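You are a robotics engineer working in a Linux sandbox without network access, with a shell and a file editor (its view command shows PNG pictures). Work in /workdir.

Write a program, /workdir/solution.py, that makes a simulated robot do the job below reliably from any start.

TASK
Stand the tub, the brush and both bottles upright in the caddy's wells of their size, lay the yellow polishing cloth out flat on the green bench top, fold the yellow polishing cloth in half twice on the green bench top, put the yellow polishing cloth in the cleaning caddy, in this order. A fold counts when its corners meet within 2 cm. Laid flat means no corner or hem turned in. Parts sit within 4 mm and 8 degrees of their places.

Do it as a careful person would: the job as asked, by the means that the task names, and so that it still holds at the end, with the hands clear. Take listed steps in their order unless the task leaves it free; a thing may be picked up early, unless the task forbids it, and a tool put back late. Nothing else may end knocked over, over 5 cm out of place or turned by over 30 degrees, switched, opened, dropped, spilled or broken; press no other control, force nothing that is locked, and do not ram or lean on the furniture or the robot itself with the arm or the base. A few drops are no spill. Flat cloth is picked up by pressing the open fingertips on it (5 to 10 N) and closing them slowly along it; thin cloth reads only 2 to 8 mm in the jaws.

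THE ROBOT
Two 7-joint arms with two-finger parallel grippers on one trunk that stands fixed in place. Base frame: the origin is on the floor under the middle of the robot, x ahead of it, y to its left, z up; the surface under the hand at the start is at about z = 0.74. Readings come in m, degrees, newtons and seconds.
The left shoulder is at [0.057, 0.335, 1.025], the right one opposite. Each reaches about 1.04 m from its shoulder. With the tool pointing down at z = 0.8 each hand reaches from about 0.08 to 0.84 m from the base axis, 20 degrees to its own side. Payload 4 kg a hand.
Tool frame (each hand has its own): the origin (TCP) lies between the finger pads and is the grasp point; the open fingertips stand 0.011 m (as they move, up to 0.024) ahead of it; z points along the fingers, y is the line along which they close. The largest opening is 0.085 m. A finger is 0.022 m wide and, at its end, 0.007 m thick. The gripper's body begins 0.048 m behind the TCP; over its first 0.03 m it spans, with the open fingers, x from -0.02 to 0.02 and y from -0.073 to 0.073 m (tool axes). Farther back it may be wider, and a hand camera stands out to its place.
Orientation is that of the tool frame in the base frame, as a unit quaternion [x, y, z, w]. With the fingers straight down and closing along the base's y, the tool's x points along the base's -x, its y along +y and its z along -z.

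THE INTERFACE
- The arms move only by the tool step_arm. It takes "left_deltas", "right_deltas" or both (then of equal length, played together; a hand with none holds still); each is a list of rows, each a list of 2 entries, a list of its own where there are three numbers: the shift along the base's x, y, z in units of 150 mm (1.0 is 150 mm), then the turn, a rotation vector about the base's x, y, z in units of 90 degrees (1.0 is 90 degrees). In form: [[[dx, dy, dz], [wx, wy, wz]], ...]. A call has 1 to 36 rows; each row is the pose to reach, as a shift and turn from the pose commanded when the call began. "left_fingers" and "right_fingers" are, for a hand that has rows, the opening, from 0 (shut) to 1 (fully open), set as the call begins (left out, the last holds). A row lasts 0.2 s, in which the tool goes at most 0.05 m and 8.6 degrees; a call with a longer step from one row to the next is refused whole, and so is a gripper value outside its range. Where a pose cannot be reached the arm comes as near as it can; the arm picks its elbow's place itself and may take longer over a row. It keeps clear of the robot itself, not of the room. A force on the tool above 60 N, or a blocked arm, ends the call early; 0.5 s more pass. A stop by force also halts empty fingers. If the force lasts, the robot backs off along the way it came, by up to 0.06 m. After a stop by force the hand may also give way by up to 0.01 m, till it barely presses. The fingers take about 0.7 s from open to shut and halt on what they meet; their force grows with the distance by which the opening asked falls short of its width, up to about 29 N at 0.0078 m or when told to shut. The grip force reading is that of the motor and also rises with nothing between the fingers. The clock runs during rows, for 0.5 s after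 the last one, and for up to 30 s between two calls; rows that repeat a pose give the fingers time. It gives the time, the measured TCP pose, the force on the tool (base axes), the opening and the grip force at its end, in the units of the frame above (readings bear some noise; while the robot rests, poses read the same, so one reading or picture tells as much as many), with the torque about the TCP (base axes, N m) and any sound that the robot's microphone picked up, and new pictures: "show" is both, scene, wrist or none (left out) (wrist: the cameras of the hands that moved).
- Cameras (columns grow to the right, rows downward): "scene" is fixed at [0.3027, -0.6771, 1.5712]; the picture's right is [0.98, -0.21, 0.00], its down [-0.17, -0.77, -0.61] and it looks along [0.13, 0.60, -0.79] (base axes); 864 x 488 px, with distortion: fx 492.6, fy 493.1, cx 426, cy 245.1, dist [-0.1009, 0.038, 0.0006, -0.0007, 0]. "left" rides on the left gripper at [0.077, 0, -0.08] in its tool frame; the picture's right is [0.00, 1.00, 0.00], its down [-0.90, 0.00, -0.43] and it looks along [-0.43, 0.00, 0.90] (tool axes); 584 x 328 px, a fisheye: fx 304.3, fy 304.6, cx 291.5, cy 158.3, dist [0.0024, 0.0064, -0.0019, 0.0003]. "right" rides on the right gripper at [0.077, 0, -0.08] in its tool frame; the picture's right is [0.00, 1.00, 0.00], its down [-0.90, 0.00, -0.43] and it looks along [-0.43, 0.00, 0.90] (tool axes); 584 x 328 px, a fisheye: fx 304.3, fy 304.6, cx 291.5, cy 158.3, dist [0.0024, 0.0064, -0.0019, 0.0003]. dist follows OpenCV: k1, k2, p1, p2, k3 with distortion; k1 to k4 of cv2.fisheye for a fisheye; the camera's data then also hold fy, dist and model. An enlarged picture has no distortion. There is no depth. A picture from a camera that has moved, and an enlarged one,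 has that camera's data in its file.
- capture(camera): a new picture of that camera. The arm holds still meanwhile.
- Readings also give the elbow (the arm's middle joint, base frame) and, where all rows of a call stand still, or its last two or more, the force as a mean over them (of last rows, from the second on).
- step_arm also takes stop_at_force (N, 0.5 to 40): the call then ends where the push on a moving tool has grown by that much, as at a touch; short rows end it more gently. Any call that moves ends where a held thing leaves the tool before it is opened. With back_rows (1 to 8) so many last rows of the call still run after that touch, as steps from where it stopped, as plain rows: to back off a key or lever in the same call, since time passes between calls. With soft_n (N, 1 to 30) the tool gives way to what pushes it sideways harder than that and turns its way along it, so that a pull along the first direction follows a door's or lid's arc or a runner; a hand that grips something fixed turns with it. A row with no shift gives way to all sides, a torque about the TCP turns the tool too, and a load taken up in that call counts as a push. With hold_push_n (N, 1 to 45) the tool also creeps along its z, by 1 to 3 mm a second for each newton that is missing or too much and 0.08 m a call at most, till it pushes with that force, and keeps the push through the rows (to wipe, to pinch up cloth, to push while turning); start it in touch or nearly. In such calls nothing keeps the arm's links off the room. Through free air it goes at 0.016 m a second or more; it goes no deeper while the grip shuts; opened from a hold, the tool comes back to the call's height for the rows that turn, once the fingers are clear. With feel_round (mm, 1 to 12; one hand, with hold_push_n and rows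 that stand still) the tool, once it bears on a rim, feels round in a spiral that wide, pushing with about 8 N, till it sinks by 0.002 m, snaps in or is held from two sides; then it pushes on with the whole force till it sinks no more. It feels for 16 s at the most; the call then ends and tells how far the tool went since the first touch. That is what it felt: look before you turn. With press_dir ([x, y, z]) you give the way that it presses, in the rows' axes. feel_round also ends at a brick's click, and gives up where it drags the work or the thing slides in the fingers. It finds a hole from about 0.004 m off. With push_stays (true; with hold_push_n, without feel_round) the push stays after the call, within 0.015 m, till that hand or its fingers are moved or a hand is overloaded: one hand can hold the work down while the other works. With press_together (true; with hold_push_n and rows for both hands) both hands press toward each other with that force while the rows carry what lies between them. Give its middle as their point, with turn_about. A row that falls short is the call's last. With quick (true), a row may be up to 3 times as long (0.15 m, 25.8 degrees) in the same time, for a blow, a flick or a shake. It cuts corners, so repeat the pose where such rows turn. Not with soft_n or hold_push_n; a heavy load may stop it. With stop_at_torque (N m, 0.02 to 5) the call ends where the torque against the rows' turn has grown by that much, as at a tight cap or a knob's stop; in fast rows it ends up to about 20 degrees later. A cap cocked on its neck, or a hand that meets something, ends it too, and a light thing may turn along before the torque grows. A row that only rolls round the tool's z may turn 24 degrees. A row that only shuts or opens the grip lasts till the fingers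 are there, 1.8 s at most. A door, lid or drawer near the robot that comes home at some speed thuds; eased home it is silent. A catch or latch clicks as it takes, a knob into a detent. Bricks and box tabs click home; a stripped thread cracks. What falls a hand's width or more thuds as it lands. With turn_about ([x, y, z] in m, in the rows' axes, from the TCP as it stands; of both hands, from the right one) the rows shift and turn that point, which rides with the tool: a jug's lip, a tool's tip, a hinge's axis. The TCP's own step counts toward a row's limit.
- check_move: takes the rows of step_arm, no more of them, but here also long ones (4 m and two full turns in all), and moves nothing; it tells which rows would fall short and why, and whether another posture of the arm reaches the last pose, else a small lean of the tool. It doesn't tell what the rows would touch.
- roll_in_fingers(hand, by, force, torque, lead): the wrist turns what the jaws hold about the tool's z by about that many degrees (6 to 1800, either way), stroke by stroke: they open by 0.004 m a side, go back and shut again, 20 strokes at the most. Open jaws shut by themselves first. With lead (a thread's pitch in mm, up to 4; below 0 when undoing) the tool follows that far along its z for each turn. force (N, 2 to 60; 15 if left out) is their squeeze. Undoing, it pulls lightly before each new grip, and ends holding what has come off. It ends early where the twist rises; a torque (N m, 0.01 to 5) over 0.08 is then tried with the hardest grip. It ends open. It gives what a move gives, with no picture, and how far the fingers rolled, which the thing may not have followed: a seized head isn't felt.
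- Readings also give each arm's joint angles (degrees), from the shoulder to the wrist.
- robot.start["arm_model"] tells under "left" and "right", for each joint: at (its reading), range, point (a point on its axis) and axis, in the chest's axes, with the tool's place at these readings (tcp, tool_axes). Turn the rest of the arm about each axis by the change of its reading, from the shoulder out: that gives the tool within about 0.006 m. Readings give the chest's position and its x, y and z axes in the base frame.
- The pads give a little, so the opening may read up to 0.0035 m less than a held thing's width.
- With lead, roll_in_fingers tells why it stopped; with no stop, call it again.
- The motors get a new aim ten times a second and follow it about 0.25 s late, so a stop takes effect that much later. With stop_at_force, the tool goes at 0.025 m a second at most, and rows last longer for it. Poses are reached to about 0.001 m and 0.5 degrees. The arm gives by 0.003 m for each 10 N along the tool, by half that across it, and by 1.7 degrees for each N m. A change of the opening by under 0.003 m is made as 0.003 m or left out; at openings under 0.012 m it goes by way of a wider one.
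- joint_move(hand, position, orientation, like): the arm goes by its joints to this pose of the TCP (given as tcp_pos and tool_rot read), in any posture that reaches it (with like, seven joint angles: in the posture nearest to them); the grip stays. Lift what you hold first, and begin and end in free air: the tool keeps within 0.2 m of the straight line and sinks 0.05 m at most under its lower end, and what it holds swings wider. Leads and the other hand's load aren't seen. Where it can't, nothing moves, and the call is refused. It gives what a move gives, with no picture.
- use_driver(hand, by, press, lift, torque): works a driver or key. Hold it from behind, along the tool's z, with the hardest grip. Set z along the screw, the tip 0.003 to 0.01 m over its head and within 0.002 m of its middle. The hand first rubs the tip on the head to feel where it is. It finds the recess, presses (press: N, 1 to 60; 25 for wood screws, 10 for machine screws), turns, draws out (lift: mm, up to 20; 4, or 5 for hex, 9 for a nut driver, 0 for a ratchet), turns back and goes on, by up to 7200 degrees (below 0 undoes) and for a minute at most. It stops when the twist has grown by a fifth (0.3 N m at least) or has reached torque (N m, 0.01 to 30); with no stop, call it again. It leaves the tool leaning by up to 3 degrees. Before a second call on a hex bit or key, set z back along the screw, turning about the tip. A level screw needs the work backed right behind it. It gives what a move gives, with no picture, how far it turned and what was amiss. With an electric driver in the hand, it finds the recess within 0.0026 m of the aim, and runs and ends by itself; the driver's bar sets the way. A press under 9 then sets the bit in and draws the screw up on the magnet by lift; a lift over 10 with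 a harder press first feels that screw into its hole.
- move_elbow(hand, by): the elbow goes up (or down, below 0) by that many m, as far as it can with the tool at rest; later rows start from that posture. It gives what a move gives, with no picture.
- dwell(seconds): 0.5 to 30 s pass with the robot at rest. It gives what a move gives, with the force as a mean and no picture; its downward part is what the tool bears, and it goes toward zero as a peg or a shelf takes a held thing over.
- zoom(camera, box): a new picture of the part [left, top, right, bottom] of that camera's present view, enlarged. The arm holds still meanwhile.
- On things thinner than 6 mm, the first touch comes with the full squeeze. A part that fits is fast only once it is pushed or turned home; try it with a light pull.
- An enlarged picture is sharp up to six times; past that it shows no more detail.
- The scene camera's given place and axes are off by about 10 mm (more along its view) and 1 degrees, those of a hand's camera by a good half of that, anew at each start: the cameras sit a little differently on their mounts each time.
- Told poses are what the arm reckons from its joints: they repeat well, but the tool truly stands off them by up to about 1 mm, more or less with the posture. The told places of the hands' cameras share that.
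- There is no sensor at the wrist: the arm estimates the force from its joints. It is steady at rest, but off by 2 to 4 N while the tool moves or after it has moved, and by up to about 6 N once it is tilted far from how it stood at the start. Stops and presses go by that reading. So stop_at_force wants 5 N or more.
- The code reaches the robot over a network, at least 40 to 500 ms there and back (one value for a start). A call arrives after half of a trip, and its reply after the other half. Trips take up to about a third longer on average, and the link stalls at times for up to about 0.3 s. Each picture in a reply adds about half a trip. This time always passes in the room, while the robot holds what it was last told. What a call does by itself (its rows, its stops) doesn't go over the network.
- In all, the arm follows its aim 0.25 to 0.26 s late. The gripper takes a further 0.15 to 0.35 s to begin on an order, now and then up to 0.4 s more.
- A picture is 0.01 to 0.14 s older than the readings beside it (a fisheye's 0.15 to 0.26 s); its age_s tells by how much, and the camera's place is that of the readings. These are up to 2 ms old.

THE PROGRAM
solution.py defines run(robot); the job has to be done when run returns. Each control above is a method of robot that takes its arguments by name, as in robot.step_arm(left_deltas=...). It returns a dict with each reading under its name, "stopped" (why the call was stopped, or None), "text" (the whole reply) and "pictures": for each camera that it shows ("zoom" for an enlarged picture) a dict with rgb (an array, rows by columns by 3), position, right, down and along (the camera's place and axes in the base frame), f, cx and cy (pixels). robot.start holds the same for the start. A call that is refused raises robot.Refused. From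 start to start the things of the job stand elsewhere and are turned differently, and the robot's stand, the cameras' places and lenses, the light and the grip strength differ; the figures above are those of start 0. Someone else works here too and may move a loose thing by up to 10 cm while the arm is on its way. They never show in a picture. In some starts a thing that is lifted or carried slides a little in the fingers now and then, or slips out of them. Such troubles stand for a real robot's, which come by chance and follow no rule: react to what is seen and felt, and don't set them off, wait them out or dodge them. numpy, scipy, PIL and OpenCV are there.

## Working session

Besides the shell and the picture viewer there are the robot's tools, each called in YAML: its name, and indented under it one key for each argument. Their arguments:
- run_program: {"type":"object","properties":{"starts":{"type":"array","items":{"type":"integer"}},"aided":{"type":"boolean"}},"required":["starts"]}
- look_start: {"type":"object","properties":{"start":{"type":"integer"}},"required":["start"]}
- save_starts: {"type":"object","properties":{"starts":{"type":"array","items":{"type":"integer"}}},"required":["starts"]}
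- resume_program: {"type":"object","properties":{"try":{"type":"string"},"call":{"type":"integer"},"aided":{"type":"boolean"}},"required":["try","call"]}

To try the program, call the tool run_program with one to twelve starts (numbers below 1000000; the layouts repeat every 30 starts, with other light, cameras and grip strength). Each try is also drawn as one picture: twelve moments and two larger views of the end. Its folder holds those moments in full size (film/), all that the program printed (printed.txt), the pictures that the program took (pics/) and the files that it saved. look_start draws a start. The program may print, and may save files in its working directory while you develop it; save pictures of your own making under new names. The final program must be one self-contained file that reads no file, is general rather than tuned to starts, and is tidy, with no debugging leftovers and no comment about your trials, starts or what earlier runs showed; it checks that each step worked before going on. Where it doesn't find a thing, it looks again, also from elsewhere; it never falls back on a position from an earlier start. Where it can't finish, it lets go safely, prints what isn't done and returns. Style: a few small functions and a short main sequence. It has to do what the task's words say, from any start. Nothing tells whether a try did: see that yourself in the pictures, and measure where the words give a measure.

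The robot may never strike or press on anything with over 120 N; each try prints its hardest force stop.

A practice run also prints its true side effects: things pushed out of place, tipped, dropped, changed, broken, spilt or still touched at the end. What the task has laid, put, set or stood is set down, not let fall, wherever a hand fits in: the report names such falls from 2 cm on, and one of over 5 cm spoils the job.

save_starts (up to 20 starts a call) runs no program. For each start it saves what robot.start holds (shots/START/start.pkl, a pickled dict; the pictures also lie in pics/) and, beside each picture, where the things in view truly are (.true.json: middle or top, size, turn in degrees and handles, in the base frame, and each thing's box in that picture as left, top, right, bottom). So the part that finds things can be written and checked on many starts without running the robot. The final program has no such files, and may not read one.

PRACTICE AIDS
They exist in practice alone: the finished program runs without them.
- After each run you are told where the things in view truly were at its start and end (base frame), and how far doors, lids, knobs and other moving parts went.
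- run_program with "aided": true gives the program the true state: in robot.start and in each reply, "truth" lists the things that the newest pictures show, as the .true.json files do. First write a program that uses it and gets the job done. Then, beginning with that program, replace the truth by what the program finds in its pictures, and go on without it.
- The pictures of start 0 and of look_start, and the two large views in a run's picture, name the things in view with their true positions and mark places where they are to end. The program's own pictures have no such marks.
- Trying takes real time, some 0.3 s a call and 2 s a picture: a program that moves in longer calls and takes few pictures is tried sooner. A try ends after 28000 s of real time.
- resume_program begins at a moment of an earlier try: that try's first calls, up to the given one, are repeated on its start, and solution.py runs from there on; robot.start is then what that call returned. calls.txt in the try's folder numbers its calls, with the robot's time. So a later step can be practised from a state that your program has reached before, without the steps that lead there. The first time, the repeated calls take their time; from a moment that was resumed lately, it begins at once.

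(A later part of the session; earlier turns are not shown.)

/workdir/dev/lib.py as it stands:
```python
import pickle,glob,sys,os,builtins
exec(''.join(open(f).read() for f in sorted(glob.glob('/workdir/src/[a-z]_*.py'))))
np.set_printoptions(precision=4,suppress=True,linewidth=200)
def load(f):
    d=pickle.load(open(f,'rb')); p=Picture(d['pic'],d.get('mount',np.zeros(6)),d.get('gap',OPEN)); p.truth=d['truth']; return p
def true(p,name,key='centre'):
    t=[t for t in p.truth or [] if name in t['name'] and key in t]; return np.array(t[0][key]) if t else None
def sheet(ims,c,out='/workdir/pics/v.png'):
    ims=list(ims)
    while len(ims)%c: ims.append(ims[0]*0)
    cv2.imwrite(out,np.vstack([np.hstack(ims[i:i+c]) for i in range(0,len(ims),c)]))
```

```bash
cd /workdir && cat src/f_cloth.py src/z_main.py
```

```text
# ---------------------------------------------------------------- handling cloth

def free_spot(picture, near):
    """Middle of the free stretch of bench, right of the caddy, that the cloth is worked on."""
    points = grid(np.array([0.5, -0.1]), 0.6, 0.005)
    other = picture.clear * (1 - picture.mask("bench")) * (1 - cv2.dilate(np.uint8(cloth_mask(picture)), np.ones((13, 13))))
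    other = cv2.morphologyEx(picture.sample(np.float32(other), points, BENCH), cv2.MORPH_OPEN, np.ones((3, 3)))
    free = (cv2.dilate(other, np.ones((81, 83))) < 0.5) & (points[..., 0] > 0.488) & (points[..., 1] < -0.06)
    return points[peak(points @ [-3, 1] - 9 * ~free)] if free.any() else near


def survey(rig, closest, z):
    """With the hands clear, the outline of the whole cloth from right above it. Also finds the free spot anew."""
    around, distance = rig.spot, 0.58
    rig.rise()
    for look in range(4):
        hand = HANDS[int(around[1] < 0.05)]
        rig.park(OTHER[hand])
        rig.swing(hand, viewpoint(hand, around, distance))
        outline, whole = search(rig, hand, around, lambda picture: trace_cloth(picture, z), "cloth", distance)
        if look == 0:
            rig.spot = free_spot(rig.picture, rig.spot)
        centre = (outline.min(axis=0) + outline.max(axis=0)) / 2
        if whole and norm(centre - around) < 0.08 and distance <= closest:
            break
        around, distance = centre, closest if whole else 0.6
        closest = max(closest, distance) if look else closest
    return outline


def grip(hand, xy, heading, period=None, pitch=0):
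    """A pose on the bench with both fingertips level; with a period, at the equivalent heading that is easiest."""
    return reachable(hand, pose(xy, BENCH, nearest(heading, easy_heading(hand, xy), period) if period else heading, pitch), True)


def raised(q, z):
    """The grip with the fingertips' lowest edge this much higher."""
    return q + (z + 0.011 * abs(np.sin(np.radians(q[4])))) * UP


def sight_corner(rig, expected, within):
    """Where the right camera sees the corner that is expected about there."""
    traced = trace_cloth(rig.look("right"), BENCH + 0.003)
    places = [corner.place for corner in find_corners(traced[0])] if traced else []
    print("RESULT   aim", [np.int32(1000 * (place - expected)).tolist() for place in places if norm(place - expected) < .06])  # DEV
    return next((place for place in places if norm(place - expected) < within), expected)


def aimed(rig, grips, corner):
    """The grips, set right by a close look at the corner that the right hand is to take."""
    rig.move({hand: [q + 0.16 * UP, q + 0.065 * UP] for hand, q in grips.items()}, gap=0.042, wait=2)
    error = np.r_[sight_corner(rig, corner, 0.012) - corner, 0, 0, 0, 0]
    return {hand: q + error for hand, q in grips.items()}


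def pinch(rig, grips, gap=0.04, pushes=(7,), thickness=0.0045, aside=None, shut=0.0):
    """Press the open fingertips on the cloth with each push in turn, shut them along it and lift the pleats a little.

    With `aside`, each hand comes down so far off its place and slides in, under any fold that overhangs it.
    """
    down = {hand: raised(q, thickness - 0.013 * (gap / OPEN) ** 2.6) for hand, q in grips.items()}
    off = {hand: q + np.r_[aside[hand], 0.003, 0, 0, 0] for hand, q in down.items()} if aside else down
    rig.move({hand: [q + min(rig.pose[hand][2] - q[2], 0.16) * UP, q + 0.02 * UP, q] for hand, q in off.items()}, gap=gap, step=0.045)
    if aside:
        rig.move({hand: [q + 0.003 * UP, q] for hand, q in down.items()}, step=0.008)
    if any(norm(rig.pose[hand][:2] - q[:2]) > 0.006 for hand, q in down.items()):
        raise Trouble("a hand did not reach the cloth")
    for push in pushes:
        rig.shift(grips, hold_push_n=push, press_dir=[0, 0, -1], wait=3)
    for _ in range(2):          # a pleat that buckles can end the call early
        with suppress(Trouble):
            rig.shift(grips, hold_push_n=push, press_dir=[0, 0, -1], gap=shut)
            break
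    with suppress(Trouble):
        rig.shift(grips, [0, 0, 0.012], gap=shut)
    print("RESULT   pinched", [rig.gap(hand) for hand in grips])  # DEV
    if min(rig.gap(hand) for hand in grips) < 0.001:
        raise Trouble("a pinch took no cloth")


def middle(rig):
    return (rig.pose["left"][:2] + rig.pose["right"][:2]) / 2


def carry(rig, way, line=None, slack=0.0, **options):
    """Take the point between the hands through (x, y, z, lean along x, lean along y).

    On the way to the second point the hands wheel round it, till the left lies toward the azimuth `line`.
    """
    arm = rig.pose["left"][:2] - middle(rig)
    turn = 0 if line is None else nearest(line - azimuth(arm), 0, 360)
    way = [np.r_[point, np.zeros(5 - len(point)), turn * (k > 0)] for k, point in enumerate(way)]
    if turn:
        way[1:2] = np.linspace(way[0], way[1], int(abs(turn) // 12) + 2)[1:]
    rig.move({hand: [leaned(pose(p[:2] + side * (norm(arm) - slack / 2) * unit(azimuth(arm) + p[5]), p[2],
                                 rig.pose[hand][3] + p[5]), p[3:5]) for p in way]
              for hand, side in SIDES.items()}, **options)


def drag(rig, end, toward, hang, travel, leans, height, **options):
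    """Lay hanging cloth down by drawing it over the bench, while the fingers trail by the first and last lean."""
    profile = ((0, hang + 0.05), (0, hang + 0.012), (0.3, hang - 0.012), (0.5, 0.8 * hang),
               (0.8, hang / 4 + height / 2), (0.94, height + 0.008), (1, height))
    carry(rig, [(*(end - toward * travel * (1 - part)), BENCH + z, *(-toward * np.interp(part, [0.3, 0.9], leans)))
                for part, z in profile], **options)


def trail(rig, hand):
    """Let the cloth hang from this hand alone, and lay it lengthwise across the free spot."""
    rig.shift([OTHER[hand]], gap=0.04)
    rig.park(OTHER[hand])
    start, end, held = rig.spot - [0.14, 0], rig.spot + [0.17, 0], rig.pose[hand]
    heading = nearest(90, easy_heading(hand, end))
    high = [leaned(q, 30 * direction(q[:2] - SHOULDER[hand][:2])) for q in (pose(held[:2], 1.2, held[3]), pose(start, 1.2, heading))]
    rig.move({hand: [*high, pose(end, BENCH + 0.02, heading)]})
    rig.shift([hand], gap=0.04)
    rig.drawn = 1


def let_go(rig):
    """After a mishap, lay down any cloth that is still held, and open the hands."""
    for hand in HANDS[::-1]:
        if 0.0005 < rig.gap(hand) < 0.018 and rig.pose[hand][2] > BENCH + 0.045:
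            with suppress(Trouble):
                trail(rig, hand)
    with suppress(Trouble):
        rig.shift(HANDS, gap=0.04)


# ---------------------------------------------------------------- spreading

# Pinches at a corner: place along and inside the hem that is to hang between the hands, heading from it, pitch and cost.
CORNER_GRIPS = {"left": ((0.014, 0.0095, 270, 5, 0), (0.014, 0.0095, 90, 0, 0.0012),
                         (0.0095, 0.0155, 0, 0, 0.0016), (0.0095, 0.0155, 180, 0, 0.0018)),
                "right": ((0.028, 0.015, -90, 0, 0), (0.028, 0.015, 90, 0, 0.0018))}


def hand_points(q):
    return tcp(q) + rotation(q).apply([(0, 0.055, -0.07), (0, 0, -0.07), (0, -0.055, -0.07), (0.077, 0, -0.09)])


def feasible(rig, grips):
    """Whether the arms reach these grips, with the hands clear of each other and of the caddy."""
    points = [hand_points(q) for q in grips.values()]
    return (all(norm(a[:, None] - b).min() > 0.069 for a, b in combinations(points, 2))
            and np.vstack(points)[:, 1].max() < rig.spot[1] + 0.2
            and all(abs(q[4]) < 35 and abs(q[3] - easy_heading(hand, q[:2])) < 155 and in_reach(hand, q) for hand, q in grips.items()))


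def cheapest(rig, options):
    """Of options (cost, grips, ...), the cheapest that is feasible, without its cost; or None."""
    return next((option[1:] for option in sorted(options, key=lambda option: option[0]) if feasible(rig, option[1])), None)


def corner_grips(hand, corner):
    """Pinches at the corner: their cost, their pose, and the heading at which the hem points to the other hand."""
    hem = azimuth(corner.inward) - 45
    for along, inside, skew, pitch, cost in CORNER_GRIPS[hand]:
        q = grip(hand, corner.place + along * unit(hem) + inside * unit(hem + 90), hem + skew, 360, pitch)
        yield cost + 1e-4 * abs(q[4]), q, nearest(skew - 90 * SIDES[hand], q[3], 360)


def best_corners(rig, outline):
    """Grips on the two neatest corners that may end one hem, the headings to hang them at, and the corners; or None."""
    options = []
    for a, b in combinations(sorted(find_corners(outline), key=lambda corner: -corner.place @ unit(65)), 2):
        length = norm(a.place - b.place)
        cost = a.flaw + b.flaw + 0.02 * length + 0.1 * (length < 0.11) + 0.002 * (a.place[1] - b.place[1] < 0.4 * length)
        for pair in product(corner_grips("left", a), corner_grips("right", b)):
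            costs, grips, headings = zip(*pair)
            options.append((cost + sum(costs), *(dict(zip(HANDS, both)) for both in (grips, headings, (a, b)))))
    return cheapest(rig, options)


def best_hem(rig, outline):
    """If the cloth is mostly open, grips on a whole straight hem, best the one that trailed last, and the way to draw it."""
    if cv2.contourArea(np.float32(outline)) < 0.62 * SIDE ** 2:
        return None
    options = []
    for a, b in permutations(find_corners(outline), 2):
        along, length = direction(a.place - b.place), norm(a.place - b.place)
        path = abs(nearest(a.index - b.index, 0, len(outline))) * 0.001
        way = np.sign(across(along) @ (a.inward + b.inward))
        inward = way * across(along)
        if SIDE - 0.04 < length and path < min(1.08 * length, SIDE + 0.02) and along[1] > -0.3 and inward[0] * rig.drawn > -0.5:
            for inset in (0.014, 0.029, 0.044):
                grips = {"left": grip("left", a.place - inset * along + 0.013 * inward, azimuth(along) - 180, 360),
                         "right": grip("right", b.place + 0.016 * along + 0.013 * inward, azimuth(along), 360)}
                options.append((inset / 4 - length - inward[0] * rig.drawn / 30 - along[1] / 100, grips, way))
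    return cheapest(rig, options)


def skim(rig, by, lean=(0, 0)):
    """Move both hands along the bench, just over the cloth."""
    z = BENCH + 0.0055 + 0.02 * np.sin(np.radians(norm(lean)))
    rig.move({hand: reachable(hand, leaned(pose(q[:2] + by, z, q[3]), lean), True) for hand, q in rig.pose.items()}, step=0.01)


def lay_out(rig, centre, way, hang, lean):
    """Lay the hanging cloth down round a place, drawing it away from the robot (way 1) or toward it (-1), and let go."""
    toward = np.array([way, 0])
    end = centre + toward * (SIDE / 2 - 0.012)
    drag(rig, end, toward, hang, abs(end[0] - np.clip(end[0] - 0.4 * way, 0.22, 0.74)), (30 * (way < 0), -lean), 0.022)
    skim(rig, -0.004 * toward, lean * toward)
    rig.shift(HANDS, gap=0.04, wait=1)
    rig.drawn = way


def fetch(rig, outline):
    """Take the cloth's top layer with one hand, well clear of the caddy's walls and items, and trail it across the free spot."""
    locate_caddy(rig)
    inside = outline + 0.025 * direction(outline.mean(axis=0) - outline)
    local = rig.caddy.local(inside)
    clear = inside[((np.abs(local) - CADDY / 2).max(axis=1) > 0.07) | (np.abs(local - COMPARTMENT).max(axis=1) < 0.05)]
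    if not len(clear):
        raise Trouble("there is no safe place to take the cloth")
    xy = clear[np.random.choice(np.argsort(norm(clear - rig.spot))[:len(clear) // 2 + 1])]
    hand = HANDS[int(xy[1] < 0)]
    rig.park(OTHER[hand])
    pinch(rig, {hand: grip(hand, xy, rig.caddy.turn + 90, 180)}, 0.028, thickness=0.007)
    trail(rig, hand)


def stretch(rig, span):
    """Draw the hands that far apart, or till the cloth is taut. Returns half their distance."""
    arm = rig.pose["left"][:2] - middle(rig)
    by = np.r_[max(span / 2 - norm(arm), 0) * direction(arm), 0, 0, 0, 0]
    rig.move({hand: rig.pose[hand] + side * by for hand, side in SIDES.items()}, step=0.005, stop_at_force=6)
    return norm(rig.pose["left"][:2] - middle(rig))


def shake_out(rig, plan):
    """Lift the cloth by two corners, draw them apart and lay it down."""
    grips, headings, corners = plan
    pinch(rig, aimed(rig, grips, corners["right"].place), aside={hand: -0.018 * corner.inward for hand, corner in corners.items()})
    carry(rig, [(*middle(rig), 0.9), (*rig.spot, 1.1)])
    half = stretch(rig, 0.21) - 0.005
    rig.move({hand: pose(rig.spot + [0, side * half], 1.1, np.clip(headings[hand], *easy_heading(hand, rig.spot) + [-125, 125]))
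              for hand, side in SIDES.items()})
    stretch(rig, 0.24)
    lay_out(rig, rig.spot - [0, 0.02], 1, 0.25, 0)
    skim(rig, (0.045, 0))


def draw_flat(rig, plan):
    """Lift the cloth by one hem and lay it down with that hem leading."""
    grips, way = plan
    pinch(rig, grips)
    carry(rig, [(*middle(rig), 0.9), (*rig.spot, 1.1)], 90, slack=0.002)
    lay_out(rig, rig.spot, way, 0.28, 15)
    rig.shift(HANDS, [0, 0, 0.04], step=0.015)


# ---------------------------------------------------------------- folding and stowing

SPINE = 70                      # the way that the first fold comes to face


def fold_once(rig, quad):
    """Lift the cloth by its middle line, so that the halves hang together, and lay them down."""
    left, right = quad.facing(90).reshape(2, 2, 2).mean(axis=1)
    along = direction(right - left)
    pinch(rig, {"left": grip("left", left + 0.0155 * along, azimuth(along)),
                "right": grip("right", right - 0.0155 * along, azimuth(along))})
    toward, end, top = unit(SPINE), rig.spot + [0.015, 0.095], BENCH + 0.19
    carry(rig, [(*middle(rig), top), (*(end - 0.26 * toward), top, *(-20 * toward))], SPINE + 90, slack=0.002, step=0.025, wait=2)
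    drag(rig, end, toward, 0.14, 0.26, (20, 0), 0.014, step=0.02)
    rig.shift(HANDS, gap=0.025)
    rig.move({hand: np.r_[q[:3] - rotation(q).apply([0, 0, 0.07]), q[3:]] for hand, q in rig.pose.items()}, step=0.02)


def near_end(quad, depth, inset):
    """Grips side by side, so deep in the folded cloth's near end, and the way from there to its far end."""
    far, left, right, _ = quad.facing(SPINE)
    toward = direction(far - left)
    centre, arm = (left + right) / 2 + depth * toward, (across(toward) @ (left - right) / 2 - inset) * across(toward)
    return {hand: grip(hand, centre + side * arm, azimuth(toward) + 90 * side) for hand, side in SIDES.items()}, toward


def stroke(rig, hem, toward):
    """With shut fingers, brush the pleats that were left standing over and down to the hem."""
    def along(*way):
        return {hand: [raised(grip(hand, hem + by * toward + (0.072 * side - 0.7 * min(by + 0.045, 0)) * across(toward), rig.pose[hand][3]), z)
                       for by, z in way] for hand, side in SIDES.items()}

    rig.move(along((-0.105, 0.05)), gap=0, wait=2)
    rig.move(along((-0.095, 0.014), (-0.045, 0.013), (-0.018, 0.0105), (0, 0.0085), (0.003, 0.0075), (0.003, 0.003), (0.003, 0.003),
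                   (0.003, 0.05)), step=0.008)


def fold_again(rig, quad):
    """Take both layers at the strip's near end and turn them over onto its far end."""
    grips, toward = near_end(quad, 0.0163, 0.017)
    near, far = quad.facing(SPINE)[2:]
    pinch(rig, {hand: leaned(q, 4 * toward) for hand, q in aimed(rig, grips, near).items()}, 0.042, (7, 12), 0.005)
    arc = ((0.024, 0.054), (0.072, 0.09), (0.144, 0.09), (0.204, 0.054))
    carry(rig, [(*(middle(rig) + by * toward), BENCH + z) for by, z in arc], step=0.02, wait=1)
    tail = 0.0415 - 0.6 * rig.gap("right")  # of cloth in the jaws; a tight pleat holds more than a loose one
    right = sight_corner(rig, far - 0.017 * toward, 0.03) - tail * toward + 0.016 * across(toward)
    end = middle(rig) + right - rig.pose["right"][:2]
    carry(rig, [(*end, BENCH + 0.02)], step=0.02)
    rig.shift(HANDS, gap=0.06, wait=2)
    rig.shift(HANDS, [0, 0, 0.045], step=0.015, wait=2)
    stroke(rig, end + 0.044 * toward, toward)


def over_caddy(rig, along, z, aside):
    """A point for carry over the compartment, leaning aside so and ahead as much as the right arm needs."""
    xy, far = rig.caddy.place(along, 0.046), unit(rig.caddy.turn)
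    right = pose(xy - norm(rig.pose["right"][:2] - middle(rig)) * across(far), BENCH + z)
    leans = [ahead * far + aside * across(far) for ahead in range(50)]
    return np.r_[xy, right[2], next((lean for lean in leans if in_reach("right", leaned(right, lean))), leans[-1])]


def stow(rig, quad):
    """Take the cloth by its last fold and draw it into the compartment over the far wall, which combs the layers even."""
    locate_caddy(rig)
    pinch(rig, near_end(quad, 0.0295, 0.018)[0], 0.07, (14,), 0.009, shut=0.0065)
    way = [over_caddy(rig, *point) for point in ((0.125, 0.23, 8), (0.15, 0.18, 8), (0.15, 0.126, 8), (0.09, 0.11, 8),
                                                 (0.044, 0.06, 0), (0.02, 0.026, -8), (0.012, 0.014, -8))]
    way[-1][2] += 0.02 * np.sin(np.radians(way[-1][3]))
    carry(rig, [(*middle(rig), way[0][2]), *way[:2]], rig.caddy.turn + 90, step=0.03, wait=2)
    carry(rig, way[2:], step=0.015)
    rig.look("right")  # DEV
    rig.shift(HANDS, gap=0.04, wait=2)
    rig.shift(HANDS, [0, 0, 0.016], step=0.01)
    rig.shift(HANDS, [*(-0.05 * unit(rig.caddy.turn)), 0], step=0.01)


# ---------------------------------------------------------------- the cloth from heap to caddy

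def rectangle(outline, short, long):
    """The outline's quad if it is a neat rectangle of that size, which turned-in corners or uneven layers spoil."""
    quad = fit_quad(outline)
    errors = np.sort(quad.sides) - [short, short, long, long] - 0.003  # blur widens the outline
    return quad if np.abs(errors).max() < 0.0125 and quad.flaws.max() < 0.012 else None


def is_stowed(rig, outline):
    locate_caddy(rig)
    print("RESULT   in caddy", *(np.int32(f(rig.caddy.local(outline) - COMPARTMENT, axis=0) * 1000) for f in (np.min, np.max)))  # DEV
    return np.abs(rig.caddy.local(outline) - COMPARTMENT).max() < 0.125 and fit_quad(outline).sides.max() < SIDE / 2 + 0.05


def plan_steps(rig, outline, smooth, last):
    """The steps from heap to caddy, up to the one after the last, each with its plan; None where the cloth is not ready for it."""
    steps = [(fetch, outline), (shake_out, best_corners(rig, outline) if last < 3 else None), (draw_flat, best_hem(rig, outline))]
    if smooth:
        steps += [(fold_once, rectangle(outline, SIDE, SIDE)), (fold_again, rectangle(outline, SIDE / 2, SIDE)),
                  (stow, rectangle(outline, SIDE / 2, SIDE / 2))]
    return steps[:last + 2]


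def stow_cloth(rig):
    """Look at the cloth after each step; go on if the step worked, and else go back as far as need be."""
    last, repeats = 0, -1
    for _ in range(24):
        try:
            z = BENCH + (0.003, 0.003, 0.003, 0.006, 0.008, 0.012)[last]
            outline = survey(rig, 0.58 if last < 4 else 0.36, z)
            smooth = is_smooth(rig.picture, outline, z)
            quad = fit_quad(outline); print("RESULT after", last, rig.robot.n, np.int32(quad.sides * 1000), np.int32(quad.flaws * 1000), rig.robot.cloth())  # DEV
            if last == 5 and smooth and is_stowed(rig, outline):
                return
            steps = plan_steps(rig, outline, smooth, last)
            stage = max((k for k, (_, plan) in enumerate(steps) if plan is not None and (k != last or repeats < 2)), default=0)
            last, repeats = stage, (repeats + 1) * (stage == last)
            step, plan = steps[stage]
            step(rig, plan)
        except (Trouble, rig.robot.Refused) as trouble:
            print("Trying again:", trouble)
            let_go(rig)
    raise Trouble("the cloth's steps kept failing")


# ---------------------------------------------------------------- the job

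def run(robot):
    rig = Rig(robot)
    to_do = ["standing the items in their wells", "laying out, folding and stowing the cloth"]
    try:
        for hand in HANDS:
            rig.park(hand)
        for hand in HANDS[::-1]:
            calibrate(rig, hand)
        stow_items(rig)
        to_do.pop(0)
        stow_cloth(rig)
        print("The items stand in their wells and the folded cloth lies in the caddy.")
    except (Trouble, robot.Refused) as trouble:
        print(f"Not done: {'; '.join(to_do)} ({trouble}).")
    with suppress(Trouble, robot.Refused):
        let_go(rig)
        rig.rise()
```

```bash
cd /workdir; cat dev/t_cal.py; cat dev/x55.py; cat dev/exp.py; cat dev/build.sh
```

```text
exec(open('/workdir/dev/lib.py').read())
d='/workdir/runs/056_start177'; p=load(d+'/001_search.pkl'); cad=find_empty_caddy(p); print(cad); ims=[]; S=[]
for k in range(2,6):
    p=load(f'{d}/{k:03d}_calibrate.pkl'); f={it:find_well(p,it.radius+PLAY,cad.well(it),.02) for it in ITEMS}
    print(k,[ (round(s,2), np.int32(1000*(xy-cad.well(it))).tolist()) for it,(xy,s) in f.items()]); im=p.raw['rgb'][:,:,::-1].copy()
    for it,(xy,s) in f.items(): cv2.circle(im,tuple(np.int32(p.pixel(np.r_[xy,RIM]))),2,(0,0,255),-1); S.append((s,p.raw,it,p.pixel(np.r_[xy,RIM])))
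    ims.append(im)
sheet(ims,2)
for th in (.75,.6,.5,.4):
    L=[s[1:] for s in S if s[0]>th]; m,e=fit_mount(L); print(th,len(L),m*[1000,1000,1000,57.3,57.3,57.3],e)
SUB=[("range(24)","range(14)"),
("    skim(rig, -0.004 * toward, lean * toward)","    skim(rig, (P['sk'] if lean else -0.004) * toward, lean * toward)"),
("    carry(rig, way[2:], step=0.015)\n","    rig.look('right')\n    carry(rig, way[2:], step=0.015)\n"),
("        if last == 5 and smooth and is_stowed(rig, outline):","        if last == P['rej']:\n            smooth = False; P['rej'] = -1; print('RESULT forced')\n        elif last == 5:")]
S=[4,24,18,10,6,8,3,14,17,5,11,23]
VAR={s:dict(sk=[-.004,.002][k%2],rej={11:4,23:4}.get(s,-1)) for k,s in enumerate(S)}
# exp.py spec.py : cloth-only build with literal->expression substitutions (SUB list) and VAR dict start->params
import sys,glob
spec={}; exec(open(sys.argv[1]).read(),spec)
s=''.join(open(f).read() for f in sorted(glob.glob('/workdir/src/[a-z]_*.py')))
for a,b in spec['SUB']:
    assert s.count(a)==1,(a,s.count(a)); s=s.replace(a,b)
s+=open('/workdir/dev/known.py').read()+f'''
P={{}}; VAR={spec['VAR']!r}
def run(robot):
    rig, st = quick_start(robot); P.update(VAR[st]); print("RESULT variant", P)
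    try: stow_cloth(rig); print("The items")
    except Trouble as t: print("Not done", t)
'''+spec.get('EXTRA','')+open('/workdir/dev/dbg.py').read()
open('/workdir/solution.py','w').write(s); compile(s,'s','exec'); print(list(spec['VAR']))
#!/bin/bash
# build.sh [main file] : debug build ; build.sh final
cd /workdir
if [ "$1" = final ]; then cat src/[a-z]_*.py | grep -v '# *DEV$' > solution.py; else cat src/[a-z]_*.py $1 dev/dbg.py > solution.py; fi
python3 -m py_compile solution.py
```

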